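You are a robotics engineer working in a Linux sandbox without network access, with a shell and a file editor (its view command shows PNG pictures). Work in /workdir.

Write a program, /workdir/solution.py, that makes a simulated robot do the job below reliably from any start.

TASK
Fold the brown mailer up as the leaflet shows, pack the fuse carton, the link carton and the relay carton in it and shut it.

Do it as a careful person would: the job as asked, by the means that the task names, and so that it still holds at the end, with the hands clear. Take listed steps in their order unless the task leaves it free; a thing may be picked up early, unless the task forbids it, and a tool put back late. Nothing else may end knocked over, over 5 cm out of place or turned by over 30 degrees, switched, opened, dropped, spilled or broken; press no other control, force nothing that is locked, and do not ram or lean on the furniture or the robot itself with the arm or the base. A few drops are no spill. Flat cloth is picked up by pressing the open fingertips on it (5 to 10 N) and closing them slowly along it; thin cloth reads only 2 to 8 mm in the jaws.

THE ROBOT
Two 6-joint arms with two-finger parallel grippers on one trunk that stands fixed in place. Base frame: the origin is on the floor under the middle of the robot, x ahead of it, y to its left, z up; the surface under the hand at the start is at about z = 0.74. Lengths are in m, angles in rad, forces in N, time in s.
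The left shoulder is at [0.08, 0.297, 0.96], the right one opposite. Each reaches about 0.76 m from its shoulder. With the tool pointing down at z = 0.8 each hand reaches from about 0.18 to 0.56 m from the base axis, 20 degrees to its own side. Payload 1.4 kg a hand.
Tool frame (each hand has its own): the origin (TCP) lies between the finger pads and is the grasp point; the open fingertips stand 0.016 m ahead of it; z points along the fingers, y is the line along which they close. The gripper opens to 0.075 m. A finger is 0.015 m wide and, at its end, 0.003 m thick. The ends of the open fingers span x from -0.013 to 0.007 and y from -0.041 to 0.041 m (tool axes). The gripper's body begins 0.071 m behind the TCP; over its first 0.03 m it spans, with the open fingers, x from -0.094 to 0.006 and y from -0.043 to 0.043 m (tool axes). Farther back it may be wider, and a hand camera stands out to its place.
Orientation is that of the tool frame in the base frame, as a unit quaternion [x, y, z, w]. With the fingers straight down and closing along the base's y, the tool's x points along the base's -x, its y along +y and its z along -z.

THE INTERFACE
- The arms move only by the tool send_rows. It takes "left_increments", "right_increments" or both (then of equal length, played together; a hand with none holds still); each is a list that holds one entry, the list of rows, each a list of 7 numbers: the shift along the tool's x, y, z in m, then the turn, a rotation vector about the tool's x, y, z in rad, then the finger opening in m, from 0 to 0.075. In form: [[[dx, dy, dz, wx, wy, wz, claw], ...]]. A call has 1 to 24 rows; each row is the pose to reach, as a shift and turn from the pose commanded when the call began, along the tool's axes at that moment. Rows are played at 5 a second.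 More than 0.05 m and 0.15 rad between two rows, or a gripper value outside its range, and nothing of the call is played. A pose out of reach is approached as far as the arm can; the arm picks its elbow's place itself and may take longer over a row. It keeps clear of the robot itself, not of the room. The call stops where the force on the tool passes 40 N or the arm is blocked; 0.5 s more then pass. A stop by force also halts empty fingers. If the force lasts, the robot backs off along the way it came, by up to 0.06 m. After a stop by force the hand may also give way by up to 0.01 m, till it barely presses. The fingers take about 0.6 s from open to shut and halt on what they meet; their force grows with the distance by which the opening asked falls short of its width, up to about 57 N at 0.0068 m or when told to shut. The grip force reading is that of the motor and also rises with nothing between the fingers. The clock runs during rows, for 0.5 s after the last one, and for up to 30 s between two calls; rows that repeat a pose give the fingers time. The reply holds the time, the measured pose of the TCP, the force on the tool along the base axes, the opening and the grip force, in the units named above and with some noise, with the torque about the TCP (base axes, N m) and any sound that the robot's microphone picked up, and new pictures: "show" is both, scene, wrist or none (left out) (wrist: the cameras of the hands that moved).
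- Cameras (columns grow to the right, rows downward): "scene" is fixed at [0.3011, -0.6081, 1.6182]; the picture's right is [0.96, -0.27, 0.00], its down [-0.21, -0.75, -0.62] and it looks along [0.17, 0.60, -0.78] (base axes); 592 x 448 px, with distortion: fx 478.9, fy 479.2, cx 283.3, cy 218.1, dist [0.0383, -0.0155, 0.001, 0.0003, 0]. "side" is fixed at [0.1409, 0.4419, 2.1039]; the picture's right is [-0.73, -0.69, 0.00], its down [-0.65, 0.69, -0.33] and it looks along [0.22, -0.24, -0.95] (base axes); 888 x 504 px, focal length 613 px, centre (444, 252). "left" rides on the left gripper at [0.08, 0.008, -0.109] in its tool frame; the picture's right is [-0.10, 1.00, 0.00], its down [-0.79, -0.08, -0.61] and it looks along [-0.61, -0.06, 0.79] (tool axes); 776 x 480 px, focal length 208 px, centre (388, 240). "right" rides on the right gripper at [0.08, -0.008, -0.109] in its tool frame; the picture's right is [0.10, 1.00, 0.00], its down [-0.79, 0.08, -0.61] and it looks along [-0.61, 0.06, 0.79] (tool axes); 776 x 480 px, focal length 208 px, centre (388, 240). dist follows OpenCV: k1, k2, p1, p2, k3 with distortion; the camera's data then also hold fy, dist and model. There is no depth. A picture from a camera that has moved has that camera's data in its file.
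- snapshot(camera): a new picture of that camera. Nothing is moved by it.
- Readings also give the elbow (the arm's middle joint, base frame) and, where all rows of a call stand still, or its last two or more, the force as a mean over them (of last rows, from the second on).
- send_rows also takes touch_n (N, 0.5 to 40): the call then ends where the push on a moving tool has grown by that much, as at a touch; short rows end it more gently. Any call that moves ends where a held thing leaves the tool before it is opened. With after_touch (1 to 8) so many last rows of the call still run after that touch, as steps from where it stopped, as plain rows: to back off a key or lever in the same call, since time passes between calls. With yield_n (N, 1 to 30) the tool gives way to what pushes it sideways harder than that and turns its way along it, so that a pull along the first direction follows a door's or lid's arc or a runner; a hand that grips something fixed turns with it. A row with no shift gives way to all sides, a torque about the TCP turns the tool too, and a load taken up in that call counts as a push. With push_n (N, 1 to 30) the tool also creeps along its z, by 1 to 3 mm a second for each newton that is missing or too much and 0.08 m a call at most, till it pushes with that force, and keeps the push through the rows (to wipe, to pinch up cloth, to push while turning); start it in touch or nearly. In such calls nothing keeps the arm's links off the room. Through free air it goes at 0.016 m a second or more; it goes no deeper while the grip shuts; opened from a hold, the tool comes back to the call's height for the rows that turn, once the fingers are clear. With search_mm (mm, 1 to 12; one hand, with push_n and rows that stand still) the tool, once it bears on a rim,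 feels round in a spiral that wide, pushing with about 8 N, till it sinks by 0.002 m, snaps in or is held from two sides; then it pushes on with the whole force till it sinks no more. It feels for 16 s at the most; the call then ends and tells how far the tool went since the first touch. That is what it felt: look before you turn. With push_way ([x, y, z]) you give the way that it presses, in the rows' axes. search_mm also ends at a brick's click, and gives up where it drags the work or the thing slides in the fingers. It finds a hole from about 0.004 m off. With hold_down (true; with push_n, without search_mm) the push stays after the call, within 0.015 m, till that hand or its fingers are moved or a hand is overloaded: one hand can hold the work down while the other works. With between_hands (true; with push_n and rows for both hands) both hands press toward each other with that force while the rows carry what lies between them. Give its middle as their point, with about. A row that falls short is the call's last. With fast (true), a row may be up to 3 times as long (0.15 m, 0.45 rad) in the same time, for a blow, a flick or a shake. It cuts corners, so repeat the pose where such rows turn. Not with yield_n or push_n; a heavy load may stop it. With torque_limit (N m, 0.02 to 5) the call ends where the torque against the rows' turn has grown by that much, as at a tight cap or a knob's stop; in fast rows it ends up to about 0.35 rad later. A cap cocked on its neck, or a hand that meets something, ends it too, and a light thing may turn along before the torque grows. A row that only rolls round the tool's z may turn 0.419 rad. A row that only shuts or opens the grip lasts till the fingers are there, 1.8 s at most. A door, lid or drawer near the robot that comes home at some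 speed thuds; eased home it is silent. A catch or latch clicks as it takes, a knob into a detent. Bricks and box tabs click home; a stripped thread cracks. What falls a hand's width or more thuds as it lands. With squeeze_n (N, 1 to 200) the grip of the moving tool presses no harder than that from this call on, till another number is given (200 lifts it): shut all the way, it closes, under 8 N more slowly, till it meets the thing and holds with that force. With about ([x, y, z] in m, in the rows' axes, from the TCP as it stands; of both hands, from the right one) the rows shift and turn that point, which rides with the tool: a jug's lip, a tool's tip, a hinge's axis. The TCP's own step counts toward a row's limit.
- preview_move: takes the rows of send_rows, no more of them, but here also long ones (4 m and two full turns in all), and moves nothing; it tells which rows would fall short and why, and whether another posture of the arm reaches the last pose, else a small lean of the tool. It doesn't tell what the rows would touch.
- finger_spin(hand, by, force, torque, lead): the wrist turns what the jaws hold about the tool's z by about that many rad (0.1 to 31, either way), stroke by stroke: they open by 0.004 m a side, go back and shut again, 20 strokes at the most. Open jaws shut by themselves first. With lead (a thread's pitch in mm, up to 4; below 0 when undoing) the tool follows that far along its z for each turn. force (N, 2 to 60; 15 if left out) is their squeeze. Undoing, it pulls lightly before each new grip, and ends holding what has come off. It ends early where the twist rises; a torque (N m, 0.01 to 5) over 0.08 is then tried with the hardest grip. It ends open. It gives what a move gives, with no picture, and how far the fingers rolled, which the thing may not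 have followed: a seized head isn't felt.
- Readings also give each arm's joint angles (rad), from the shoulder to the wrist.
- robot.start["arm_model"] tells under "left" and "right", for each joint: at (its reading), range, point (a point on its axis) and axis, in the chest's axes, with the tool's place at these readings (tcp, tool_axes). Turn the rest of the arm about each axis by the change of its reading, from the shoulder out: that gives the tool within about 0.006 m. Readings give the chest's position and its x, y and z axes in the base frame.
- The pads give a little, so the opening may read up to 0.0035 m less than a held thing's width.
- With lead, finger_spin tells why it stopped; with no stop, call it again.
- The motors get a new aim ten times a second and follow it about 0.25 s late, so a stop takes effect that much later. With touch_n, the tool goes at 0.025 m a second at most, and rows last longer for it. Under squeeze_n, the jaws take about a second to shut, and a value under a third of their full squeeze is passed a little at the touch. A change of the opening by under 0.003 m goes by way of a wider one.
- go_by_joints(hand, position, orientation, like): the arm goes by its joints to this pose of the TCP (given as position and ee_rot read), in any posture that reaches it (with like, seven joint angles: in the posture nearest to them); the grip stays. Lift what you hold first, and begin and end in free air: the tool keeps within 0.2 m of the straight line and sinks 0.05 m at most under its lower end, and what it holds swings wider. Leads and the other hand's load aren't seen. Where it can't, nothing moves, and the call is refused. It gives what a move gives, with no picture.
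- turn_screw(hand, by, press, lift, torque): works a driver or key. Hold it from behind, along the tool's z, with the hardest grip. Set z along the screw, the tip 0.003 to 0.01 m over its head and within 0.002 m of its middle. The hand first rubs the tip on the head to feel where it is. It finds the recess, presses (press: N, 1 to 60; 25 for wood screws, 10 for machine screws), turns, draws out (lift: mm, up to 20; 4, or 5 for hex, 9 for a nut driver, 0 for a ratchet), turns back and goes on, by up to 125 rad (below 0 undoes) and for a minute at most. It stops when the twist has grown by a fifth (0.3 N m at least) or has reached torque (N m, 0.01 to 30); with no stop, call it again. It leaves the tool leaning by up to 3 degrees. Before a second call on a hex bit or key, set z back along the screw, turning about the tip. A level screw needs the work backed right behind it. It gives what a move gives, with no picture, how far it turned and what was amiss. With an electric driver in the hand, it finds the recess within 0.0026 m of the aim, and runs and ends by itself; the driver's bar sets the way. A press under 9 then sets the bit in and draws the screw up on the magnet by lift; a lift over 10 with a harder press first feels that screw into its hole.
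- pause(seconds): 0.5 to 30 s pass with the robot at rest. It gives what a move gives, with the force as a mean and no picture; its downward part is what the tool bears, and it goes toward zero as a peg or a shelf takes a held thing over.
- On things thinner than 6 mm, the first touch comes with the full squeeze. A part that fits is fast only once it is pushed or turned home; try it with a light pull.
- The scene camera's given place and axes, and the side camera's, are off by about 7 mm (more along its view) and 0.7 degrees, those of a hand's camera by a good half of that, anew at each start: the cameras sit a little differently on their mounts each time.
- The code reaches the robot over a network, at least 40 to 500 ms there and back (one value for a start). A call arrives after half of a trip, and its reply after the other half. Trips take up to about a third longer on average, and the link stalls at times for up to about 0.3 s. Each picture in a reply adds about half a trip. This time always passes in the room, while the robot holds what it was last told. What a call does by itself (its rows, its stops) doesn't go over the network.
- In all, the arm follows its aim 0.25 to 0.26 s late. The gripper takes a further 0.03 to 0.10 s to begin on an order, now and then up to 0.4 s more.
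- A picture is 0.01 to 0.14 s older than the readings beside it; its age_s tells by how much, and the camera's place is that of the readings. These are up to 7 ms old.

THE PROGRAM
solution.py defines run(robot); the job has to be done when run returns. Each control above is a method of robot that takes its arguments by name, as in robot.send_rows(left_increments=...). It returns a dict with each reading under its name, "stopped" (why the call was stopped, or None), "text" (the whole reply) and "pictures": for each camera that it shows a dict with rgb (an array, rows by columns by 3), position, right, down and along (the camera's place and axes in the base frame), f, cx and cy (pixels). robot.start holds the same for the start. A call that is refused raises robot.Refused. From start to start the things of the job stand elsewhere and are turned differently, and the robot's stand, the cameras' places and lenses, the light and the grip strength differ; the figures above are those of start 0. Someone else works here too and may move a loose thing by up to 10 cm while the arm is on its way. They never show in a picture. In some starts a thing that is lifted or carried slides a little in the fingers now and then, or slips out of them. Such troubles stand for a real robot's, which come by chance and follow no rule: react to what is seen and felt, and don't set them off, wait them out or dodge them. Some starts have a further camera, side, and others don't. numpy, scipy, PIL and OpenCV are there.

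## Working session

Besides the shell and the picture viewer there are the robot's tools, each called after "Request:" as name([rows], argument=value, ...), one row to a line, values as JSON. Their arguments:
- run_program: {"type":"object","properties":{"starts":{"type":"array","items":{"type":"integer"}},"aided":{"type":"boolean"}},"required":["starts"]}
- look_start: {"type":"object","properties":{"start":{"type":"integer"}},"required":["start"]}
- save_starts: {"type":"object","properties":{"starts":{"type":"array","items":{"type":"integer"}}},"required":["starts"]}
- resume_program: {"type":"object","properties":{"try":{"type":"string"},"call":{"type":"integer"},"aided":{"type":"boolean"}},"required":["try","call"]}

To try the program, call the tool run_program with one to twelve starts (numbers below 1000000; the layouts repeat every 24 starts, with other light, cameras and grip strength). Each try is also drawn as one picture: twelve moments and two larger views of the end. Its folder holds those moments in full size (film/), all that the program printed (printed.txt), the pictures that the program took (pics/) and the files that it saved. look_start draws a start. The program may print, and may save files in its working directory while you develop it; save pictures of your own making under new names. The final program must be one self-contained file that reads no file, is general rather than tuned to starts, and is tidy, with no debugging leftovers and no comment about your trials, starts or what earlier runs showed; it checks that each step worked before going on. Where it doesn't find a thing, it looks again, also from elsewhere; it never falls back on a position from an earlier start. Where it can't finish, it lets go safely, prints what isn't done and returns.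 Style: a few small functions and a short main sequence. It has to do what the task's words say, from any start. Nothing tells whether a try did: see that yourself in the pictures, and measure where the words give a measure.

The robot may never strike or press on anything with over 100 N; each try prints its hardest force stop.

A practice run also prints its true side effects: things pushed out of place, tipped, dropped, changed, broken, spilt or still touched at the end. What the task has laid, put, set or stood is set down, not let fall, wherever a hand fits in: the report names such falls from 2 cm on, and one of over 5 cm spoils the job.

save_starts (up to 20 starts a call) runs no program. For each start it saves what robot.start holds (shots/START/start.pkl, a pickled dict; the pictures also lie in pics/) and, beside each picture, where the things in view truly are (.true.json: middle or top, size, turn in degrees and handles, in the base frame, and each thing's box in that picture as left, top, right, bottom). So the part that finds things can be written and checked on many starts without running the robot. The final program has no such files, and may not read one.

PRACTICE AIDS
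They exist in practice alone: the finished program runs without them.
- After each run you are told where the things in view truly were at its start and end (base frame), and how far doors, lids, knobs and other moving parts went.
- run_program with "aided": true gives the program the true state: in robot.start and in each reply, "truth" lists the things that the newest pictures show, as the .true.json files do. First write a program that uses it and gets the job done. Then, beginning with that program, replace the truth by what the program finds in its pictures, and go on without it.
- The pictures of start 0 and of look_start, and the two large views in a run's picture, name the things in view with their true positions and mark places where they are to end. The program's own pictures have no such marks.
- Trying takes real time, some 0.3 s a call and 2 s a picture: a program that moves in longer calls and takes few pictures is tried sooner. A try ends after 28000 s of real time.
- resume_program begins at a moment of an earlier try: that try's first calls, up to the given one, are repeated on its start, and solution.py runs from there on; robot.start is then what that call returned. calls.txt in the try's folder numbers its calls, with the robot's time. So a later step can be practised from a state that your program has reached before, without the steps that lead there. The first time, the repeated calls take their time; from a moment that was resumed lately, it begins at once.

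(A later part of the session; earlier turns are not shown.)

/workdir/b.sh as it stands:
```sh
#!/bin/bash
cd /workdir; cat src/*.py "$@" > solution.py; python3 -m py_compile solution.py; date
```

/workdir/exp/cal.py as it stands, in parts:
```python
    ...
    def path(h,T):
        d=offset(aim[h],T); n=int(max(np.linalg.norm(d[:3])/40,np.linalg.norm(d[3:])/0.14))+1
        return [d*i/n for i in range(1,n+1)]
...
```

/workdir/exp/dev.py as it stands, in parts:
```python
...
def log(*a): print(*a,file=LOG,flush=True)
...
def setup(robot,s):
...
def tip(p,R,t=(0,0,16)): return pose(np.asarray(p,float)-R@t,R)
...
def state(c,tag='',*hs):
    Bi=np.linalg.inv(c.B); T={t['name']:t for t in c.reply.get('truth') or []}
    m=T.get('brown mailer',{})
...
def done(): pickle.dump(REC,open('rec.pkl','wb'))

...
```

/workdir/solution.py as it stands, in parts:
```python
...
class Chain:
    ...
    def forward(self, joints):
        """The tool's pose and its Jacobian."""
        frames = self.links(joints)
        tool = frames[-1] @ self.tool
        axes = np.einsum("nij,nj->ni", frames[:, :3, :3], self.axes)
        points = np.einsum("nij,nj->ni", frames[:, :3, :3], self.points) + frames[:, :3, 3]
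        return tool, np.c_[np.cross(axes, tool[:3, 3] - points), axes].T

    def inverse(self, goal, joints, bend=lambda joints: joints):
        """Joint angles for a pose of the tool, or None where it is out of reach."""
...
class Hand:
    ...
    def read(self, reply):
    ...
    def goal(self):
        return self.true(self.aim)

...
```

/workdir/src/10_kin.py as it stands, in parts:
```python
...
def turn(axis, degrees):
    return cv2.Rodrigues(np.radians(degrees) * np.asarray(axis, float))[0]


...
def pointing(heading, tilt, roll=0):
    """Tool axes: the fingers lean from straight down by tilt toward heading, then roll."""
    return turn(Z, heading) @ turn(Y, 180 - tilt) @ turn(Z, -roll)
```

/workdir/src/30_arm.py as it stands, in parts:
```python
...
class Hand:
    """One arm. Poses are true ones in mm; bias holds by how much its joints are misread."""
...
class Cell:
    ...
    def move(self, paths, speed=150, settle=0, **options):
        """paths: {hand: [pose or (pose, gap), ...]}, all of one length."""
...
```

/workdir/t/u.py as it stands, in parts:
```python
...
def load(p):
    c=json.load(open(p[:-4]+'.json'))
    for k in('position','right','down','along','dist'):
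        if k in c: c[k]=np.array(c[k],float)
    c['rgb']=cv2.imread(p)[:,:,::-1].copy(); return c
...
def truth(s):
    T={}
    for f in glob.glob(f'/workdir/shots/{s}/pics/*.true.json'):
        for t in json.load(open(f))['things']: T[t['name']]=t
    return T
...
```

```bash
cd /workdir && cat exp/dev.py exp/e.py exp/cal.py t/u.py t/cal.py t/cal4.py t/show.py
```

```text
import pickle
np.set_printoptions(precision=1,suppress=True,linewidth=200)
LOG=open('log.txt','w'); REC=[]
def log(*a): print(*a,file=LOG,flush=True)
STD={'stops so far','stopped','text','clock','pictures','truth','chest position','chest axes'}
def setup(robot,s):
    c=Cell(robot); CAL=pickle.load(open('/workdir/t/CAL.pkl','rb'))
    for h in c.hands.values(): h.bias,h.base,h.eye=[CAL[s,h.name][k] for k in('bias','base','M')]
    c.B=CAL[s]; take=c.take; c.n=0
    def t(r):
        take(r); c.n+=1
        x={k:v for k,v in r.items() if k not in STD and not k.startswith(('left_','right_')) and 'allow' not in k}
        if x or r['stopped']: log('  #',c.n,x or r['stopped'])
        REC.append(dict(n=c.n,at={h.name:h.at for h in c.hands.values()},goal={h.name:h.goal for h in c.hands.values()},aim={h.name:h.aim for h in c.hands.values()},r={k:v for k,v in r.items() if k!='pictures'},q={h.name:h.joints for h in c.hands.values()},pics=r['pictures'],truth=r.get('truth')))
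    c.take=t
    return c
def tip(p,R,t=(0,0,16)): return pose(np.asarray(p,float)-R@t,R)
Hand.t=(0,0,16)
def state(c,tag='',*hs):
    Bi=np.linalg.inv(c.B); T={t['name']:t for t in c.reply.get('truth') or []}
    m=T.get('brown mailer',{})
    log(c.n,tag,'t',c.reply['clock'],*[f"{h.name[0]} tip{carry(Bi@h.at,h.t)} err{carry(Bi@h.at,h.t)-carry(Bi@h.goal,h.t)} F{Bi[:3,:3]@h.force} g{h.opening:.1f}" for h in hs or c.hands.values()],
      *((m.get('centre'),m.get('yaw'),m.get('tilt'),{n[13:]:t['now'] for n,t in T.items() if abs(t.get('now',0))>0.6}) if c.reply['pictures'] or 1 else ()))
def done(): pickle.dump(REC,open('rec.pkl','wb'))

def tq(c,h):
    J=h.chain.forward(h.joints)[1]; tau=J.T@np.r_[h.force/1000,c.reply[h.name+'_moment']]
    log('      dq mrad',1000*(h.joints-h.aim),'tau*10',10*tau)

def run(robot):
    c=setup(robot,18); L,R=c.left,c.right; B=c.B
    RL=pointing(-5,30); RR=turn(X,8)@pointing(178,30); g=40; R.t=t=(6,g/2,16); L.t=(6,0,16)
    l=lambda z:B@tip([22,45,z],RL,L.t)
    r=lambda y,z,RR=RR:B@tip([28,y,z],RR,t)
    arc=lambda a,rad:(-59-rad*np.cos(np.radians(a)),1.5+rad*np.sin(np.radians(a)))
    c.move({L:[(l(60),0),l(15)],R:[(r(-127,60),g),r(-127,10)]},settle=2); state(c)
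    c.move({R:[r(-127,-5)]},speed=10,touch_n=3); state(c,'touch',R)
    z=carry(np.linalg.inv(B)@R.at,t)[2]+.3
    c.move({L:[l(5)]},speed=30); c.move({L:[l(5)]},settle=8,push_n=18,push_way=(-L.goal[2,:3]).tolist(),hold_down=True); state(c,'',L)
    for y in(-118,-111,-104):
        c.move({R:[r(y,z)]},speed=20,settle=2); state(c,y,R)
    for y,z in((-104,3),(-104,6),(-103,12),(-100,25),(-90,45)):
        c.move({R:[r(y,z)]},speed=20,settle=2,show='wrist'); state(c,z,R)
    c.move({R:[r(*arc(70,45)),r(*arc(90,45))]},speed=30,settle=2,show='both'); state(c,90,R)
    c.move({R:[r(-100,50),r(-130,50)]},speed=60,settle=2,show='both'); state(c,'rel',R)
    for s in(3,10,30):
        robot.pause(seconds=s); c.move({R:[R.goal]},show='wrist'); state(c,'wait',L)
    done()

import pickle
def read(r,h): return pose(1000*np.array(r[h+'_position']),Rotation.from_quat(r[h+'_ee_rot']).as_matrix())
def run(robot):
    s=robot.start; H=('left','right')
    ch={h:Chain(s['arm_model'][h],np.array([0,0,0.96])) for h in H}
    aim={h:read(s,h) for h in H}; L=[dict(s,pictures=None)]
    rng=np.random.default_rng(1)
    def path(h,T):
        d=offset(aim[h],T); n=int(max(np.linalg.norm(d[:3])/40,np.linalg.norm(d[3:])/0.14))+1
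        return [d*i/n for i in range(1,n+1)]
    def ok(h,T):
        q=ch[h].home; P=path(h,T)
        for d in P:
            q=ch[h].inverse(aim[h]@nudge(d),q)
            if q is None or q[2]<0.45 or (q<ch[h].limits[:,0]+0.06).any() or (q>ch[h].limits[:,1]-0.06).any(): return False
        return len(P)<23
    def go(h,T,**k):
        P=path(h,T)
        r=robot.send_rows(**{h+'_increments':[[[*(d[:3]/1000).tolist(),*d[3:].tolist(),0.0] for d in P+P[-1:]]]},**k)
        aim[h]=T
        if r['stopped'] or 'reach' in r['text']: print(r['text'])
        L.append(dict(r,pictures=None,aim=T,hand=h,call=len(L)))
    for h,sg in zip(H,(1,-1)): go(h,pose([250,sg*450,1000],pointing(sg*30,10)))
    robot.snapshot(camera='scene'); L.append(None)
    for h,sg in zip(H,(1,-1)):
        n=0
        while n<22:
            T=pose([rng.uniform(330,540),rng.uniform(-120,200) if sg>0 else rng.uniform(-150,130),rng.uniform(815,920)],turn(Z,-sg*45)@turn(Y,-rng.uniform(0,55))@turn(X,rng.uniform(-35,35))@pointing(0,0,rng.uniform(-100,100)))
            if ok(h,T): go(h,T,show='wrist'); n+=1
        go(h,pose([350,sg*200,950],pointing(-sg*20,10)))
        go(h,pose([250,sg*450,1000],pointing(sg*30,10)))
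    pickle.dump(L,open('log.pkl','wb'))
import cv2,numpy as np,json,glob
def load(p):
    c=json.load(open(p[:-4]+'.json'))
    for k in('position','right','down','along','dist'):
        if k in c: c[k]=np.array(c[k],float)
    c['rgb']=cv2.imread(p)[:,:,::-1].copy(); return c
def proj(c,P):
    d=np.asarray(P,float)-c['position']; z=d@c['along']; x=d@c['right']/z; y=d@c['down']/z
    if 'dist' in c:
        k1,k2,p1,p2,k3=c['dist']; r=x*x+y*y; k=1+k1*r+k2*r*r+k3*r**3
        x,y=x*k+2*p1*x*y+p2*(r+2*x*x),y*k+p1*(r+2*y*y)+2*p2*x*y
    return np.stack([c['cx']+c['f']*x,c['cy']+c.get('fy',c['f'])*y],-1)
def truth(s):
    T={}
    for f in glob.glob(f'/workdir/shots/{s}/pics/*.true.json'):
        for t in json.load(open(f))['things']: T[t['name']]=t
    return T
def mont(files,out,cols=3,scale=1.,crop=None):
    ims=[]
    for f in files:
        im=cv2.imread(f) if isinstance(f,str) else f
        if crop: im=im[crop[1]:crop[3],crop[0]:crop[2]]
        im=cv2.resize(im,None,fx=scale,fy=scale,interpolation=cv2.INTER_CUBIC if scale>1 else cv2.INTER_AREA)
        if isinstance(f,str): cv2.putText(im,f.split('/')[-1][:-4],(3,14),0,0.5,(0,0,255),1)
        ims.append(im)
    H=max(i.shape[0] for i in ims);W=max(i.shape[1] for i in ims)
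    rows=-(-len(ims)//cols); M=np.zeros((rows*H,cols*W,3),np.uint8)
    for k,i in enumerate(ims): M[k//cols*H:k//cols*H+i.shape[0],k%cols*W:k%cols*W+i.shape[1]]=i
    cv2.imwrite(out,M)
import sys,pickle; sys.path.insert(0,'/workdir/t')
from u import *
exec(open('/workdir/src/10_kin.py').read()+open('/workdir/src/20_model.py').read())
from scipy.ndimage import map_coordinates
def outline(step=4):
    P=[];N=[];ID=[]
    for n,(_,_,_,o) in PANELS.items():
        for k,(a,b) in enumerate(zip(o,np.roll(o,-1,0))):
            L=np.linalg.norm(b-a); t=(b-a)/L; nn=np.array([t[1],-t[0]]); m=max(1,int(L/step))
            for s in (np.arange(m)+.5)/m:
                p=a+s*(b-a); q=p+5*nn
                if all(cv2.pointPolygonTest(v[3].astype(np.float32),tuple(q),False)<0 for v in PANELS.values()): P.append([*p,3]);N.append([*nn,0]);ID.append((n,k))
    return np.array(P),np.array(N),ID
OP,ON,OID=outline()
def campose(c): return pose(1000*c['position'],Rotation.from_matrix(np.c_[c['right'],c['down'],c['along']]).as_matrix())
def pr(c,C,P):
    return proj(dict(c,position=C[:3,3],right=C[:3,0],down=C[:3,1],along=C[:3,2]),P)
def fit(c,C):
    im=cv2.GaussianBlur(c['rgb'].astype(np.float32),(0,0),0.6); s=im.sum(-1)+20
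    f=(im[...,0]-im[...,1])/s
    for w in(30,20,10,5,3,3):
        P=OP.copy(); facing=((C[:3,3]-P)*ON).sum(1)>0; P[facing,2]=0
        front=(P-C[:3,3])@C[:3,2]>20
        uv=pr(c,C,P); t=pr(c,C,P+np.cross(Z,ON))-uv; n=np.c_[t[:,1],-t[:,0]]; n/=np.linalg.norm(n,axis=1)[:,None]
        sc=((pr(c,C,P+ON)-uv)*n).sum(1); n*=np.sign(sc)[:,None]
        k=np.arange(-w-2.5,w+2.6,0.5); q=uv[:,None]+k[None,:,None]*n[:,None]
        v=map_coordinates(f,[q[...,1],q[...,0]],order=1,cval=np.nan)
        a,b=v[:,:-10],v[:,10:]; g=v[:,4:-6]-v[:,6:-4]
        g=np.where((a>0.04)&(b<-0.06)&front[:,None],g,0); g=np.nan_to_num(g)
        i=g.argmax(1); ok=g.max(1)>0.01; r=np.arange(len(i))
        seg=np.stack([v[r,i+j] for j in range(11)],1); fr=((seg-seg[:,-1:])/(seg[:,:1]-seg[:,-1:]+1e-9)).clip(0,1)
        off=k[i]+(fr.sum(1)-0.5)*0.5
        tg=(uv+off[:,None]*n)[ok]
        if ok.sum()<40: return None
        res=least_squares(lambda x:((pr(c,C@nudge(x),P[ok])-tg)*n[ok]).sum(1),np.zeros(6),x_scale=[1,1,1,.005,.005,.005],loss='cauchy',f_scale=max(w/6,.5))
        C=C@nudge(res.x)
    cov=np.linalg.inv(res.jac.T@res.jac)
    return dict(C=C,n=ok.sum(),mad=np.median(abs(res.fun)),sd=np.sqrt(np.diag(cov)),res=[(OID[j],-e/abs(sc[j]),facing[j]) for j,e in zip(np.nonzero(ok)[0],res.fun) if abs(sc[j])>0.7],P=P[ok],tg=tg,nn=n[ok])
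if __name__=='__main__':
  out={}
  np.set_printoptions(precision=1,suppress=True,linewidth=200)
  for s in(22,23,18):
    d=f'/workdir/runs/005_start{s}/'; L=pickle.load(open(d+'log.pkl','rb'))
    t=truth(s)['brown mailer']; B=pose([t['centre'][0]*1000,t['centre'][1]*1000,740],turn(Z,t['yaw']))
    out[s]=dict(B=B,L=L,obs=[])
    for h in('left','right'):
      for f in sorted(glob.glob(d+f'pics/*_{h}.png'))[1:]:
        c=load(f); C0=campose(c)
        Ts=[pose(1000*np.array(r[h+'_position']),Rotation.from_quat(r[h+'_ee_rot']).as_matrix()) if r else np.eye(4) for r in L]
        i=np.argmin([np.linalg.norm(carry(T,[80,0,-109])-C0[:3,3]) for T in Ts]); T=Ts[i]
        r=fit(c,np.linalg.inv(B)@C0)
        if r is None or r['mad']>0.5 or r['sd'][:3].max()>2: continue
        M=np.linalg.inv(T)@C0; Tt=B@r['C']@np.linalg.inv(M)
        if s==22: print(h,i,r['n'],round(r['mad'],2),r['sd'][:3],'dpos',Tt[:3,3]-T[:3,3],'drot',np.degrees(offset(T,Tt)[3:]),'track',T[:3,3]-L[i]['aim'][:3,3],L[i][h+'_ft_force'])
        out[s]['obs'].append(dict(r,h=h,i=i,T=T,M=M,Tt=Tt,c={k:v for k,v in c.items() if k!='rgb'}))
  pickle.dump(out,open('/workdir/t/cal.pkl','wb'))
  from collections import defaultdict
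  D=defaultdict(list)
  for s in out:
    for o in out[s]['obs']:
        for k,e,fc in o['res']: D[k].append(e); D['facing',fc].append(e)
  print('; '.join(f'{k} {np.median(v):.1f}' for k,v in sorted(D.items(),key=str) if abs(np.median(v))>0.3 or k[0]=='facing'))
from cal import *
np.set_printoptions(precision=2,suppress=True,linewidth=200)
out=pickle.load(open('/workdir/t/cal.pkl','rb')); sets=[]
for s in out:
  D=out[s]; L=D['L']
  for h in('left','right'):
    ch=Chain(L[0]['arm_model'][h],np.array(L[0]['chest position'])); O=[o for o in D['obs'] if o['h']==h]
    for o in O:
        o['q']=ch.inverse(o['T'],np.array(L[o['i']][h+'_joint angles'])[ch.used]); T,J=ch.forward(o['q']); o['g']=J[2]+np.cross(J[3:].T,T[:3,:3]@[-35,0,-85])[:,2]
        f=lambda x:((pr(o['c'],o['C']@nudge(x),o['P'])-o['tg'])*o['nn']).sum(1)
        J=np.array([(f(1e-5*v)-f(0*v))/1e-5 for v in np.eye(6)]).T
        cov=np.linalg.inv(J.T@J)*0.6**2+np.diag([.3,.3,.3,.0015,.0015,.0015])**2; o['W']=np.linalg.cholesky(np.linalg.inv(cov)).T
    M=O[0]['M']@nudge(np.mean([offset(O[0]['M'],o['M']) for o in O],0))
    sets.append((s,h,D,ch,O,M))
pri=np.r_[[.01,.01,.01,.05,.03,.03],[4]*3,[.007]*3,15,15,15,.02,.02,.02]
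def rs(y,sag,st,E=0):
    s,h,D,ch,O,M=st; x=y*pri; S=pose(ch.points[0]); base=S@nudge(x[12:])@np.linalg.inv(S); Mm=M@nudge(x[6:12])
    Ts=[base@ch.forward(o['q']+x[:6]-sag*1e-5*o['g'])[0] for o in O]
    if E:
        e=np.array([(D['B']@o['C']@np.linalg.inv(Mm)-T)[:3,3] for o,T in zip(O,Ts)])
        print(s,h,np.sqrt((e**2).mean(0)),np.degrees(x[:6]),x[6:9],x[12:15],np.degrees(x[15:]))
        return dict(bias=x[:6],M=Mm,base=base)
    return np.concatenate([o['W']@offset(D['B']@o['C'],T@Mm) for o,T in zip(O,Ts)]+[y])
v=np.zeros(6*18+6)
for it in range(3):
    Js=[];Rs=[]
    for k,st in enumerate(sets):
        idx=np.r_[k*18:k*18+18,108:114]; f=lambda u:rs(u[:18],u[18:],st); r0=f(v[idx]); J=np.zeros((len(r0),114)); J[:,idx]=np.array([(f(v[idx]+1e-3*e)-r0)/1e-3 for e in np.eye(24)]).T; Js.append(J);Rs.append(r0)
    v-=np.linalg.lstsq(np.vstack(Js+[np.eye(114)[108:]*.1]),np.concatenate(Rs+[v[108:]*.1]),rcond=None)[0]
print(v[108:])
CAL={}
for k,st in enumerate(sets): CAL[st[:2]]=rs(v[k*18:k*18+18],v[108:],st,1); CAL[st[0]]=st[2]['B']
pickle.dump(CAL,open('/workdir/t/CAL.pkl','wb'))
import sys,glob,os; sys.path.insert(0,'/workdir/t')
from u import *
# show.py run pattern cols scale [x0 y0 x1 y1]
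d=sorted(glob.glob('/workdir/runs/*'+('' if sys.argv[1]=='-' else sys.argv[1])))[-1]
fs=[f for p in sys.argv[2].split(',') for f in sorted(glob.glob(f'{d}/pics/{p}.png'))]
print(d,len(fs))
if os.path.exists('/workdir/v/a.jpg'): os.remove('/workdir/v/a.jpg')
mont(fs,'/workdir/v/a.jpg',int(sys.argv[3]),float(sys.argv[4]),[int(a) for a in sys.argv[5:9]])
```

```bash
cd /workdir && ls v start0/pics runs; python3 - <<'E'
import sys; sys.path.insert(0,'t')
from u import *
T=truth(18)
for k,v in T.items(): print(k,{a:b for a,b in v.items() if a not in('name','box')})
E
```

```text
runs:
003_start22
004_start22
005_start18
005_start22
005_start23
006_start18
007_start18
008_start18
009_start18
010_start18
011_start18
012_start18

start0/pics:
000_left.json
000_left.png
000_right.json
000_right.png
000_scene.json
000_scene.png
000_side.json
000_side.png

v:
a.jpg
avg.png
b.jpg
m0.jpg
m1.jpg
brown mailer {'centre': [0.409, -0.043, 0.741], 'size': [0.206, 0.118, 0.003], 'yaw': -93.0, 'tilt': 0, 'foot_top_z': [0.74, 0.743]}
fuse carton {'centre': [0.433, 0.261, 0.754], 'size': [0.085, 0.034, 0.028], 'yaw': -68.0, 'tilt': 0, 'foot_top_z': [0.74, 0.768]}
brown mailer inside {'top': [0.413, -0.043, 0.743], 'size': [0.162, 0.091], 'yaw': -93.0}
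link carton {'centre': [0.328, -0.363, 0.752], 'size': [0.075, 0.04, 0.024], 'yaw': -79.0, 'tilt': 0, 'foot_top_z': [0.74, 0.764]}
relay carton {'centre': [0.325, 0.262, 0.755], 'size': [0.05, 0.036, 0.03], 'yaw': -172.0, 'tilt': 0, 'foot_top_z': [0.74, 0.77]}
brown mailer right front ear {'centre': [0.313, -0.165, 0.741], 'handles': [[0.316, -0.185, 0.741]], 'moves': 'turns', 'axis': [-1.0, 0.05, 0.0], 'pivot': [0.312, -0.138, 0.741], 'now': -0.0, 'shut_open': [90.0, 0.0]}
brown mailer front wall {'centre': [0.319, -0.038, 0.741], 'moves': 'turns', 'axis': [0.05, 1.0, 0.0], 'pivot': [0.35, -0.04, 0.741], 'now': 0.0, 'shut_open': [90.0, 0.0]}
brown mailer right outer wall {'centre': [0.402, -0.178, 0.741], 'moves': 'turns', 'axis': [-1.0, 0.05, 0.0], 'pivot': [0.403, -0.146, 0.741], 'now': -0.0, 'shut_open': [90.0, 0.0]}
brown mailer right wall top {'centre': [0.4, -0.213, 0.741], 'moves': 'turns', 'axis': [-1.0, 0.05, 0.0], 'pivot': [0.4, -0.209, 0.741], 'now': 0.0, 'shut_open': [90.0, 0.0]}
brown mailer right inner wall {'centre': [0.398, -0.247, 0.741], 'handles': [[0.397, -0.27, 0.741]], 'moves': 'turns', 'axis': [-1.0, 0.05, 0.0], 'pivot': [0.4, -0.216, 0.741], 'now': 0.0, 'shut_open': [90.0, 0.0]}
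brown mailer right back ear {'centre': [0.491, -0.174, 0.741], 'handles': [[0.486, -0.194, 0.741]], 'moves': 'turns', 'axis': [-1.0, 0.05, 0.0], 'pivot': [0.495, -0.148, 0.741], 'now': 0.0, 'shut_open': [90.0, 0.0]}
brown mailer back wall {'centre': [0.499, -0.048, 0.741], 'moves': 'turns', 'axis': [-0.05, -1.0, 0.0], 'pivot': [0.468, -0.046, 0.741], 'now': -0.0, 'shut_open': [90.0, 0.0]}
brown mailer left front ear {'centre': [0.326, 0.087, 0.741], 'handles': [[0.331, 0.108, 0.741]], 'moves': 'turns', 'axis': [1.0, -0.05, 0.0], 'pivot': [0.323, 0.061, 0.741], 'now': -0.0, 'shut_open': [90.0, 0.0]}
brown mailer left outer wall {'centre': [0.416, 0.092, 0.741], 'moves': 'turns', 'axis': [1.0, -0.05, 0.0], 'pivot': [0.414, 0.06, 0.741], 'now': -0.0, 'shut_open': [90.0, 0.0]}
brown mailer left wall top {'centre': [0.418, 0.126, 0.741], 'moves': 'turns', 'axis': [1.0, -0.05, 0.0], 'pivot': [0.417, 0.123, 0.741], 'now': 0.0, 'shut_open': [90.0, 0.0]}
brown mailer left back ear {'centre': [0.504, 0.078, 0.741], 'handles': [[0.502, 0.099, 0.741]], 'moves': 'turns', 'axis': [1.0, -0.05, 0.0], 'pivot': [0.505, 0.052, 0.741], 'now': 0.0, 'shut_open': [90.0, 0.0]}
```

View /workdir/start0/pics/000_scene.png

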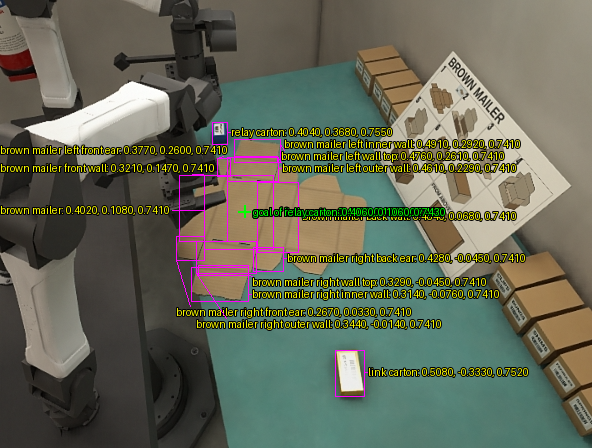

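```bash
cd /workdir && cat > exp/e.py <<'E'

def run(robot):
    c=setup(robot,18); L,R=c.left,c.right; B=c.B
    RR=pointing(178,20); R.t=(6,37,16)
    # hand posed by its front (floor side) fingertip
    r=lambda y,z,a,g:(B@tip([35,y,z],turn(X,-a)@RR,(6,-g/2,16)),g)
    c.move({L:[B@tip([-120,-60,70],pointing(-5,30))],R:[r(-53,60,2,74)]})
    c.move({R:[r(-53,12,2,74)]},settle=2); state(c,'',R)
    c.move({R:[r(-53,-4,2,74)]},speed=15,settle=2,show='wrist'); state(c,'down',R)
    for g in(69,65):
        R.t=(6,g/2,16); c.move({R:[r(-53,-4,2,g)]},speed=15,settle=3); state(c,g,R)
    for a,g in((6,65),(12,65),(20,65),(30,65)):
        R.t=(6,g/2,16); c.move({R:[r(-53,-5,a,g)],L:[L.goal]},speed=30,settle=1,show='wrist'); state(c,a,R)
    c.move({R:[r(-53,5,30,75),r(-53,60,30,75)],L:[L.goal]*2},speed=60,settle=2,show='wrist'); state(c,'rel',R)
    for s in(3,10):
        robot.pause(seconds=s); c.move({R:[R.goal]},show='wrist'); state(c,'wait',L)
    done()
E
./b.sh exp/dev.py exp/e.py
```

```text
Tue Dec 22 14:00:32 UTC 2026
```

Request:
run_program(starts=[18], aided=true)

```text
start 18: the program ran to its end; ended at 37 s after 14 calls; force stops 0; side effects: none; picture: runs/013_start18/film.png
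truly, at the start (base frame, m): brown mailer middle [0.409, -0.043, 0.741], turned -93.0 degrees; fuse carton middle [0.433, 0.261, 0.754], turned -68.0 degrees; brown mailer inside top [0.413, -0.043, 0.743], turned -93.0 degrees; link carton middle [0.328, -0.363, 0.752], turned -79.0 degrees; relay carton middle [0.325, 0.262, 0.755], turned -172.0 degrees; brown mailer right front ear middle [0.313, -0.165, 0.741], turned to -0.0 degrees (shut 90.0, open 0.0); brown mailer front wall middle [0.319, -0.038, 0.741], turned to 0.0 degrees (shut 90.0, open 0.0); brown mailer right outer wall middle [0.402, -0.178, 0.741], turned to -0.0 degrees (shut 90.0, open 0.0); brown mailer right wall top middle [0.4, -0.213, 0.741], turned to 0.0 degrees (shut 90.0, open 0.0); brown mailer right inner wall middle [0.398, -0.247, 0.741], turned to 0.0 degrees (shut 90.0, open 0.0); brown mailer right back ear middle [0.491, -0.174, 0.741], turned to 0.0 degrees (shut 90.0, open 0.0); brown mailer back wall middle [0.499, -0.048, 0.741], turned to -0.0 degrees (shut 90.0, open 0.0); brown mailer left front ear middle [0.326, 0.087, 0.741], turned to -0.0 degrees (shut 90.0, open 0.0); brown mailer left outer wall middle [0.416, 0.092, 0.741], turned to -0.0 degrees (shut 90.0, open 0.0); brown mailer left wall top middle [0.418, 0.126, 0.741], turned to 0.0 degrees (shut 90.0, open 0.0); brown mailer left back ear middle [0.504, 0.078, 0.741], turned to 0.0 degrees (shut 90.0, open 0.0)
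truly, at the end (base frame, m): brown mailer middle [0.408, -0.043, 0.742], turned -93.0 degrees; fuse carton middle [0.433, 0.261, 0.754], turned -68.0 degrees; brown mailer inside top [0.412, -0.043, 0.743], turned -93.0 degrees; link carton middle [0.328, -0.363, 0.752], turned -79.0 degrees; relay carton middle [0.325, 0.262, 0.755], turned -172.0 degrees; brown mailer left front ear middle [0.326, 0.088, 0.742], turned to 0.0 degrees (shut 90.0, open 0.0); brown mailer front wall middle [0.318, -0.038, 0.742], turned to 0.1 degrees (shut 90.0, open 0.0); brown mailer left outer wall middle [0.415, 0.092, 0.742], turned to 0.1 degrees (shut 90.0, open 0.0); brown mailer left wall top middle [0.417, 0.127, 0.742], turned to -0.0 degrees (shut 90.0, open 0.0); brown mailer left inner wall middle [0.419, 0.161, 0.742], turned to -0.0 degrees (shut 90.0, open 0.0); brown mailer right front ear middle [0.312, -0.164, 0.742], turned to 0.0 degrees (shut 90.0, open 0.0); brown mailer right outer wall middle [0.401, -0.178, 0.742], turned to 0.0 degrees (shut 90.0, open 0.0); brown mailer left back ear middle [0.504, 0.078, 0.742], turned to 0.0 degrees (shut 90.0, open 0.0); brown mailer right wall top middle [0.399, -0.212, 0.742], turned to -0.0 degrees (shut 90.0, open 0.0); brown mailer back wall middle [0.499, -0.048, 0.742], turned to -0.0 degrees (shut 90.0, open 0.0); brown mailer right inner wall middle [0.397, -0.247, 0.742], turned to -0.0 degrees (shut 90.0, open 0.0)
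truly, parts that move: brown mailer right front ear turns from 90 (shut) to 0 (open) degrees: -0 at the start, -0 to -0 on the way, 0 at the end; brown mailer front wall turns from 90 (shut) to 0 (open) degrees: 0 at the start, 0 to 0.1 on the way, 0.1 at the end; brown mailer right outer wall turns from 90 (shut) to 0 (open) degrees: -0 at the start, -0 to -0 on the way, 0 at the end; brown mailer right wall top turns from 90 (shut) to 0 (open) degrees: 0 at the start, 0 to 0 on the way, -0 at the end; brown mailer right inner wall turns from 90 (shut) to 0 (open) degrees: 0 at the start, 0 to 0 on the way, -0 at the end; brown mailer right back ear turns from 90 (shut) to 0 (open) degrees: 0 at the start, 0 to 0 on the way, 0 at the end; brown mailer back wall turns from 90 (shut) to 0 (open) degrees: -0 at the start, -0 to -0 on the way, -0 at the end; brown mailer left front ear turns from 90 (shut) to 0 (open) degrees: -0 at the start, -0 to -0 on the way, 0 at the end
```

```bash
cd /workdir && cat $(ls -d runs/* | tail -1)/log.txt; ls $(ls -d runs/* | tail -1)/pics/*.png | xargs -n1 basename | tr '\n' ' '
```

```text
2  t 5.3 r tip[  32.1 -126.7   15.3] err[-0.4  0.2  0.7] F[0.7 0.7 0.9] g75.3 [0.409, -0.043, 0.741] -93.0 0 {}
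3 down t 7.7 r tip[  32.6 -127.4    4. ] err[ 0.2 -0.5  5.4] F[ 2.8 -4.  18.5] g74.5 [0.409, -0.043, 0.741] -93.0 0 {}
4 69 t 9.4 r tip[  33.2 -121.4    3.5] err[0.6 0.6 5.1] F[ 2.6 -4.  16.2] g68.3 [0.408, -0.043, 0.741] -93.0 0 {}
5 65 t 11.0 r tip[  33.6 -117.9    3.3] err[0.9 0.  5.1] F[ 3.8 -3.7 15.4] g65.0 [0.408, -0.043, 0.741] -93.0 0 {}
6 6 t 12.2 r tip[  33.1 -117.4    7.7] err[0.4 0.2 5.9] F[ 1.7 -3.6 19.2] g65.0 [0.408, -0.043, 0.741] -93.0 0 {}
7 12 t 13.6 r tip[  32.5 -117.5   15.3] err[-0.2 -1.   6.8] F[ 2.7 -3.  15.9] g65.0 [0.408, -0.043, 0.741] -93.0 0 {}
8 20 t 15.3 r tip[  32.2 -114.8   24.9] err[-0.5 -0.7  7.7] F[ 2.2 -1.3 15.4] g65.0 [0.408, -0.043, 0.741] -93.0 0 {}
9 30 t 16.9 r tip[  32.1 -110.3   35.9] err[-0.6 -1.1  8.4] F[ 2.   1.8 13.1] g65.0 [0.408, -0.043, 0.741] -93.0 0 {}
10 rel t 19.8 r tip[  31.5 -114.8   93.9] err[-1.1 -1.2 -1. ] F[ 0.5  0.4 -1.3] g74.5 [0.408, -0.043, 0.742] -93.0 0 {}
11 wait t 24.8 l tip[-121.2  -60.7   67.8] err[-1.2 -0.7 -2.2] F[-0.4 -0.9  0. ] g74.8 [0.408, -0.043, 0.742] -93.0 0 {}
12 wait t 36.7 l tip[-121.2  -60.7   67.7] err[-1.2 -0.7 -2.3] F[ 0.  -0.5 -0.1] g74.8 [0.408, -0.043, 0.742] -93.0 0 {}
000_left.png 000_right.png 000_scene.png 000_side.png 004_right.png 008_left.png 008_right.png 009_left.png 009_right.png 010_left.png 010_right.png 011_left.png 011_right.png 013_left.png 013_right.png 016_right.png 019_right.png 
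```

```bash
cd /workdir && cat >> exp/dev.py <<'E'
def ang(c,n):
    for t in c.reply.get('truth') or []:
        if t['name']=='brown mailer '+n: return t['now']
    return np.nan
E
cat > exp/e.py <<'E'

def run(robot):
    c=setup(robot,18); L,R=c.left,c.right; B=c.B
    R.t=(6,37,16)
    c.move({L:[B@tip([-120,-60,70],pointing(-5,30))]})
    for tilt,a0,g1 in((20,-3,64),(0,-3,62),(20,-4,58)):
      RR=pointing(178,tilt); log('tilt',tilt)
      r=lambda y,z,a,g:(B@tip([35,y,z],turn(X,-a)@RR,(6,-g/2,16)),g)
      c.move({R:[r(-53,60,a0,74),r(-53,12,a0,74)]},settle=2)
      R.t=(6,37,16);c.move({R:[r(-53,-5,a0,74)]},speed=15,settle=2,show='wrist'); state(c,'down',R)
      for g in(68,g1):
        R.t=(6,g/2,16); c.move({R:[r(-53,-5,a0,g)]},speed=15,settle=3); state(c,g,R)
      for a in(0,4,12,30):
        c.move({R:[r(-53,-6,a,g)],L:[L.goal]},speed=30,settle=1,show='wrist'); state(c,a,R)
      if ang(c,'front wall')>10: break
      c.move({R:[r(-53,60,30,75)]})
    c.move({R:[r(-53,5,30,75),r(-53,60,30,75)],L:[L.goal]*2},speed=60,settle=2,show='wrist'); state(c,'rel',R)
    for s in(3,10):
        robot.pause(seconds=s); c.move({R:[R.goal]},show='wrist'); state(c,'wait',L)
    done()
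E
./b.sh exp/dev.py exp/e.py
```

```text
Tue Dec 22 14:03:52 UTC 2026
```

Request:
run_program(starts=[18], aided=true)

```text
start 18: the program ran to its end; ended at 40 s after 14 calls; force stops 0; side effects: none; picture: runs/014_start18/film.png
truly, at the start (base frame, m): brown mailer middle [0.409, -0.043, 0.741], turned -93.0 degrees; fuse carton middle [0.433, 0.261, 0.754], turned -68.0 degrees; brown mailer inside top [0.413, -0.043, 0.743], turned -93.0 degrees; link carton middle [0.328, -0.363, 0.752], turned -79.0 degrees; relay carton middle [0.325, 0.262, 0.755], turned -172.0 degrees; brown mailer right front ear middle [0.313, -0.165, 0.741], turned to -0.0 degrees (shut 90.0, open 0.0); brown mailer front wall middle [0.319, -0.038, 0.741], turned to 0.0 degrees (shut 90.0, open 0.0); brown mailer right outer wall middle [0.402, -0.178, 0.741], turned to -0.0 degrees (shut 90.0, open 0.0); brown mailer right wall top middle [0.4, -0.213, 0.741], turned to 0.0 degrees (shut 90.0, open 0.0); brown mailer right inner wall middle [0.398, -0.247, 0.741], turned to 0.0 degrees (shut 90.0, open 0.0); brown mailer right back ear middle [0.491, -0.174, 0.741], turned to 0.0 degrees (shut 90.0, open 0.0); brown mailer back wall middle [0.499, -0.048, 0.741], turned to -0.0 degrees (shut 90.0, open 0.0); brown mailer left front ear middle [0.326, 0.087, 0.741], turned to -0.0 degrees (shut 90.0, open 0.0); brown mailer left outer wall middle [0.416, 0.092, 0.741], turned to -0.0 degrees (shut 90.0, open 0.0); brown mailer left wall top middle [0.418, 0.126, 0.741], turned to 0.0 degrees (shut 90.0, open 0.0); brown mailer left back ear middle [0.504, 0.078, 0.741], turned to 0.0 degrees (shut 90.0, open 0.0)
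truly, at the end (base frame, m): brown mailer middle [0.407, -0.043, 0.742], turned -93.0 degrees; fuse carton middle [0.433, 0.261, 0.754], turned -68.0 degrees; brown mailer inside top [0.411, -0.043, 0.743], turned -93.0 degrees; link carton middle [0.328, -0.363, 0.752], turned -79.0 degrees; relay carton middle [0.325, 0.262, 0.755], turned -172.0 degrees; brown mailer left front ear middle [0.326, 0.088, 0.747], turned to -0.0 degrees (shut 90.0, open 0.0); brown mailer front wall middle [0.318, -0.038, 0.747], turned to 10.2 degrees (shut 90.0, open 0.0); brown mailer left outer wall middle [0.415, 0.092, 0.742], turned to 0.0 degrees (shut 90.0, open 0.0); brown mailer left wall top middle [0.417, 0.127, 0.742], turned to -0.0 degrees (shut 90.0, open 0.0); brown mailer left inner wall middle [0.419, 0.161, 0.742], turned to -0.0 degrees (shut 90.0, open 0.0); brown mailer right front ear middle [0.312, -0.164, 0.747], turned to 0.0 degrees (shut 90.0, open 0.0); brown mailer right outer wall middle [0.4, -0.177, 0.742], turned to 0.3 degrees (shut 90.0, open 0.0); brown mailer left back ear middle [0.503, 0.078, 0.742], turned to -0.0 degrees (shut 90.0, open 0.0); brown mailer right wall top middle [0.398, -0.212, 0.742], turned to 0.0 degrees (shut 90.0, open 0.0); brown mailer back wall middle [0.498, -0.048, 0.742], turned to -0.0 degrees (shut 90.0, open 0.0); brown mailer right inner wall middle [0.396, -0.247, 0.742], turned to 0.0 degrees (shut 90.0, open 0.0)
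truly, parts that move: brown mailer right front ear turns from 90 (shut) to 0 (open) degrees: -0 at the start, -0 to -0 on the way, 0 at the end; brown mailer front wall turns from 90 (shut) to 0 (open) degrees: 0 at the start, 0 to 16.3 on the way, 10.2 at the end; brown mailer right outer wall turns from 90 (shut) to 0 (open) degrees: -0 at the start, -0 to 0.3 on the way, 0.3 at the end; brown mailer right wall top turns from 90 (shut) to 0 (open) degrees: 0 at the start, 0 to 0 on the way, 0 at the end; brown mailer right inner wall turns from 90 (shut) to 0 (open) degrees: 0 at the start, 0 to 0 on the way, 0 at the end; brown mailer right back ear turns from 90 (shut) to 0 (open) degrees: 0 at the start, 0 to 0 on the way, 0 at the end; brown mailer back wall turns from 90 (shut) to 0 (open) degrees: -0 at the start, -0 to -0 on the way, -0 at the end; brown mailer left front ear turns from 90 (shut) to 0 (open) degrees: -0 at the start, -0 to -0 on the way, -0 at the end
```

```bash
cd /workdir && cat $(ls -d runs/* | tail -1)/log.txt; python3 t/show.py - '0[0-9][1-9]_left' 3 0.8 150 0 650 300
```

```text
tilt 20
3 down t 10.1 r tip[  32.4 -128.2   -2. ] err[-0.  -1.3  6.9] F[ 5.6 -0.5 27.3] g74.8 [0.409, -0.043, 0.741] -93.0 0 {}
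4 68 t 11.8 r tip[  33.1 -124.1   -1.6] err[ 0.5 -3.2  7. ] F[ 4.8 -4.3 26.4] g68.7 [0.407, -0.043, 0.741] -93.0 0 {}
5 64 t 13.4 r tip[  33.3 -121.1   -1.6] err[ 0.5 -4.2  6.7] F[ 4.4 -8.2 27.4] g65.8 [0.407, -0.043, 0.742] -93.0 0 {}
6 0 t 14.6 r tip[  33.4 -121.3    1.6] err[ 0.7 -4.3  7.6] F[ 1.7 -6.7 26.2] g65.7 [0.407, -0.043, 0.741] -93.0 0 {'front wall': 3.2}
7 4 t 16.0 r tip[  33.7 -120.8    6.4] err[ 0.9 -4.   7.9] F[ 2.2 -5.4 23.2] g65.6 [0.407, -0.043, 0.741] -93.0 0 {'front wall': 7.6}
8 12 t 17.7 r tip[  33.  -119.2   16. ] err[ 0.2 -3.6  8.7] F[ 2.5 -3.3 19.7] g65.4 [0.407, -0.043, 0.741] -93.0 0 {'front wall': 16.3}
9 30 t 19.6 r tip[  31.7 -111.8   36.2] err[-1.1 -3.4 10.2] F[ 1.3 -0.5 12.6] g63.3 [0.407, -0.043, 0.741] -93.0 0 {'front wall': 10.2}
10 rel t 22.4 r tip[  32.  -114.3   93.4] err[-0.6 -1.1 -1.3] F[-0.   0.6 -0.6] g75.3 [0.407, -0.043, 0.742] -93.0 0 {'front wall': 10.2}
11 wait t 27.5 l tip[-121.   -59.5   68.8] err[-1.   0.6 -1.2] F[-0.1 -0.2  0.3] g74.8 [0.407, -0.043, 0.742] -93.0 0 {'front wall': 10.2}
12 wait t 39.4 l tip[-121.   -59.4   68.7] err[-1.   0.6 -1.3] F[ 0.5 -1.  -0.2] g74.8 [0.407, -0.043, 0.742] -93.0 0 {'front wall': 10.2}
/workdir/runs/014_start18 4
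```

View /workdir/v/a.jpg

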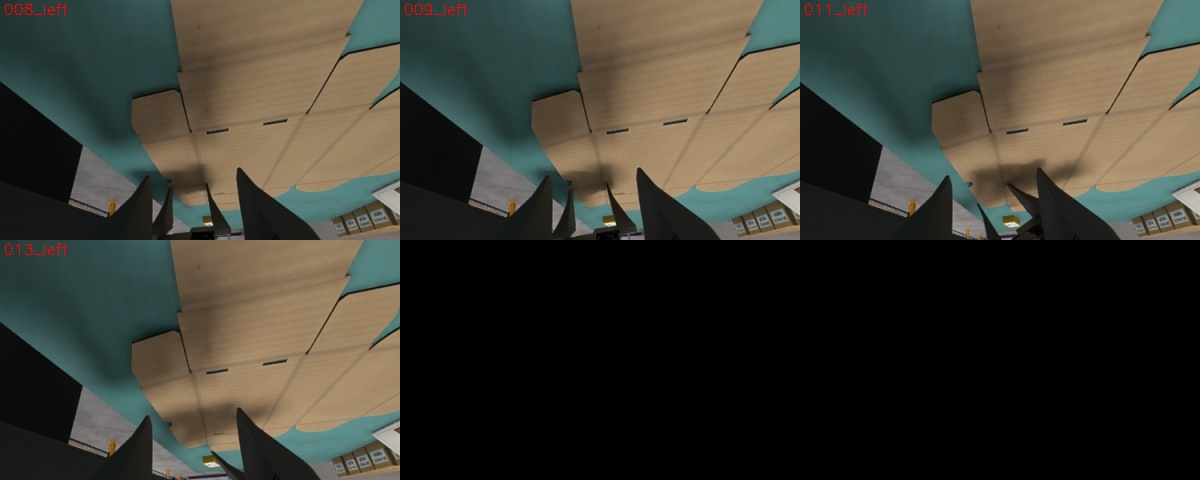

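```bash
cd /workdir
cat > exp/e.py <<'E'

def run(robot):
    c=setup(robot,18); L,R=c.left,c.right; B=c.B
    R.t=(6,37,16); RL=pointing(-5,30); L.t=(6,0,16)
    l=lambda z:B@tip([0,35,z],RL,L.t)
    RR=pointing(178,20); a0=-3; g=64
    r=lambda y,z,a,g:(B@tip([35,y,z],turn(X,-a)@RR,(6,-g/2,16)),g)
    c.move({L:[(B@tip([-120,-20,70],RL),0)],R:[r(-53,60,a0,74)]})
    c.move({R:[r(-53,12,a0,74)]})
    c.move({R:[r(-53,-4,a0,74)]},speed=15,settle=2)
    c.move({R:[r(-53,-4,a0,g)]},speed=15,settle=4); state(c,g,R)
    for a in(8,12,16,20):
        c.move({R:[r(-53,-6,a,g)]},speed=30,settle=1,show='wrist'); state(c,a,R)
    c.move({R:[r(-53,-6,a,75),r(-53,-6,a,75),r(-53,60,a,75)]},speed=60,settle=2,show='wrist'); state(c,'rel',R)
    R.t=t=(0,0,16); RR=pointing(100,50,-80)
    r=lambda y,z:B@tip([25,y,z],RR,t)
    arc=lambda a,rad=50:(-61-rad*np.cos(np.radians(a))-3*np.sin(np.radians(a)),1.5+rad*np.sin(np.radians(a))-4*np.cos(np.radians(a)))
    c.move({R:[(r(-135,70),0),r(-135,15)],L:[l(60),l(15)]})
    c.move({L:[l(5)]},speed=30); c.move({L:[l(5)]},settle=8,push_n=15,push_way=(-L.goal[2,:3]).tolist(),hold_down=True); state(c,'',L)
    c.move({R:[r(-135,4),r(-114,4)]},speed=30,settle=1,show='both'); state(c,'under',R)
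    a0=10
    for a in(30,45,60,90,105,120,135):
        c.move({R:[r(*arc(b)) for b in np.linspace(a0,a,6)]},speed=50,settle=2,show='wrist'); state(c,a,R)
        a0=max(10,a-45)
        c.move({R:[r(*arc(b)) for b in np.linspace(a,a0,6)]},speed=50,settle=2,show='wrist'); state(c,'back',R)
    c.move({R:[r(-140,70)]},show='both'); state(c)
    robot.pause(seconds=20); c.move({R:[R.goal]},show='wrist'); state(c,'wait',L)
    done()
E
./b.sh exp/dev.py exp/e.py
cat > t/fake.py <<'E'
# dry run of solution.py against an ideal kinematic robot (IK check only)
import sys,pickle,os,copy,numpy as np
from scipy.spatial.transform import Rotation
os.makedirs('/tmp/fake',exist_ok=True); os.chdir('/tmp/fake')
G={}; exec(open('/workdir/solution.py').read(),G)
class R:
    Refused=RuntimeError
    def __init__(s,n):
        s.start=pickle.load(open(f'/workdir/shots/{n}/start.pkl','rb')); s.r=dict(s.start,pictures={},stopped=None,text='')
        s.ch={h:G['Chain'](s.start['arm_model'][h],np.array(s.start['chest position'])) for h in('left','right')}; s.r.pop('arm_model')
    def send_rows(s,**k):
        for h,ch in s.ch.items():
            if h+'_increments' not in k: continue
            J=np.array(s.r[h+'_joint angles']); q=J[ch.used]; T0=ch.forward(q)[0]; rows=k[h+'_increments'][0]
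            for row in rows:
                T=T0@G['nudge'](np.array(row[:6])*[1000,1000,1000,1,1,1]); q2=ch.inverse(T,q); q=q if q2 is None else q2
            J[ch.used]=q; s.r.update({h+'_joint angles':J.tolist(),h+'_position':(T[:3,3]/1000).tolist(),h+'_ee_rot':Rotation.from_matrix(T[:3,:3]).as_quat().tolist(),h+'_finger_gap':row[6]})
        s.r['clock']=round(s.r['clock']+len(rows)*.2+1,1); return dict(s.r)
    def pause(s,**k): return dict(s.r)
    snapshot=pause
G['run'](R(int(sys.argv[1]))); print('dry run ok')
E
python3 t/fake.py 18
```

```text
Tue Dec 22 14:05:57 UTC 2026Traceback (most recent call last):
  File "/workdir/t/fake.py", line 21, in <module>
    G['run'](R(int(sys.argv[1]))); print('dry run ok')
    ~~~~~~~~^^^^^^^^^^^^^^^^^^^^^
  File "<string>", line 288, in run
  File "<string>", line 217, in move
Trouble: the right hand cannot reach [261. -62. 820.] [ 0.8  0.1 -0.6]
```

```bash
cd /workdir && cat > t/k.py <<'E'
import sys,pickle,glob; sys.path.insert(0,'/workdir/t')
from u import *
exec(''.join(open(f).read() for f in sorted(glob.glob('/workdir/src/*.py'))))
np.set_printoptions(precision=1,suppress=True,linewidth=200)
S=pickle.load(open('/workdir/shots/18/start.pkl','rb'))
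HL,HR=Hand('left',S),Hand('right',S)
E
python3 - <<'E'
exec(open('t/k.py').read())
ch=HR.chain
print(np.degrees(ch.limits).T, np.degrees(ch.home)); print(ch.points); print(ch.axes.round(2)); print(ch.tool)
print(np.degrees(HL.chain.limits).T)
for s in range(0,24,3):
    S=pickle.load(open(f'/workdir/shots/{s}/start.pkl','rb')); print(s,S['chest position'],Hand('right',S).chain.points[:2].ravel())
E
```

```text
[[-148.  -88.    2.  -88.    2. -118.]
 [ 173.  118.  175.   88.  178.  118.]] [31.2 16.1 92.5 71.5 89.8 31. ]
[[  59.9 -300.1  919.2]
 [  77.  -289.7  960.1]
 [ 139.7 -251.8 1213.7]
 [ 354.7 -121.8 1192.3]
 [ 388.4 -101.5 1118.2]
 [ 354.4 -121.9 1083. ]]
[[ 0.   0.   1. ]
 [-0.5  0.9  0. ]
 [-0.5  0.9  0. ]
 [-0.5  0.9  0. ]
 [-0.9 -0.5  0. ]
 [-0.   0.  -1. ]]
[[  -1.    -0.    -0.   309.9]
 [  -0.     1.     0.  -121.9]
 [   0.     0.    -1.   952.2]
 [   0.     0.     0.     1. ]]
[[-148.  -88.    2.  -88.    2. -118.]
 [ 173.  118.  175.   88.  178.  118.]]
0 [-0.0, 0.0, 0.9599] [  60.  -300.   919.    73.8 -285.5  959.9]
3 [-0.0001, -0.0001, 0.96] [  59.9 -300.1  919.1   79.2 -294.7  960. ]
6 [-0.0002, 0.0, 0.9599] [  59.8 -300.   919.    73.8 -285.7  959.9]
9 [-0.0001, 0.0, 0.9601] [  59.9 -300.   919.2   77.1 -289.8  960.1]
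12 [-0.0001, 0.0, 0.9601] [  59.9 -300.   919.2   73.4 -285.2  960.1]
15 [0.0001, 0.0001, 0.9601] [  60.1 -299.9  919.2   76.7 -288.8  960.1]
18 [-0.0001, -0.0001, 0.9601] [  59.9 -300.1  919.2   77.  -289.7  960.1]
21 [-0.0, -0.0, 0.9598] [  60.  -300.   918.9   77.3 -290.   959.8]
```

```bash
cd /workdir && sed -i 's/pointing(100,50,-80)/pointing(100,50,85)/' exp/e.py && ./b.sh exp/dev.py exp/e.py && python3 t/fake.py 18
```

```text
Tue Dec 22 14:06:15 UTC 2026
dry run ok
```

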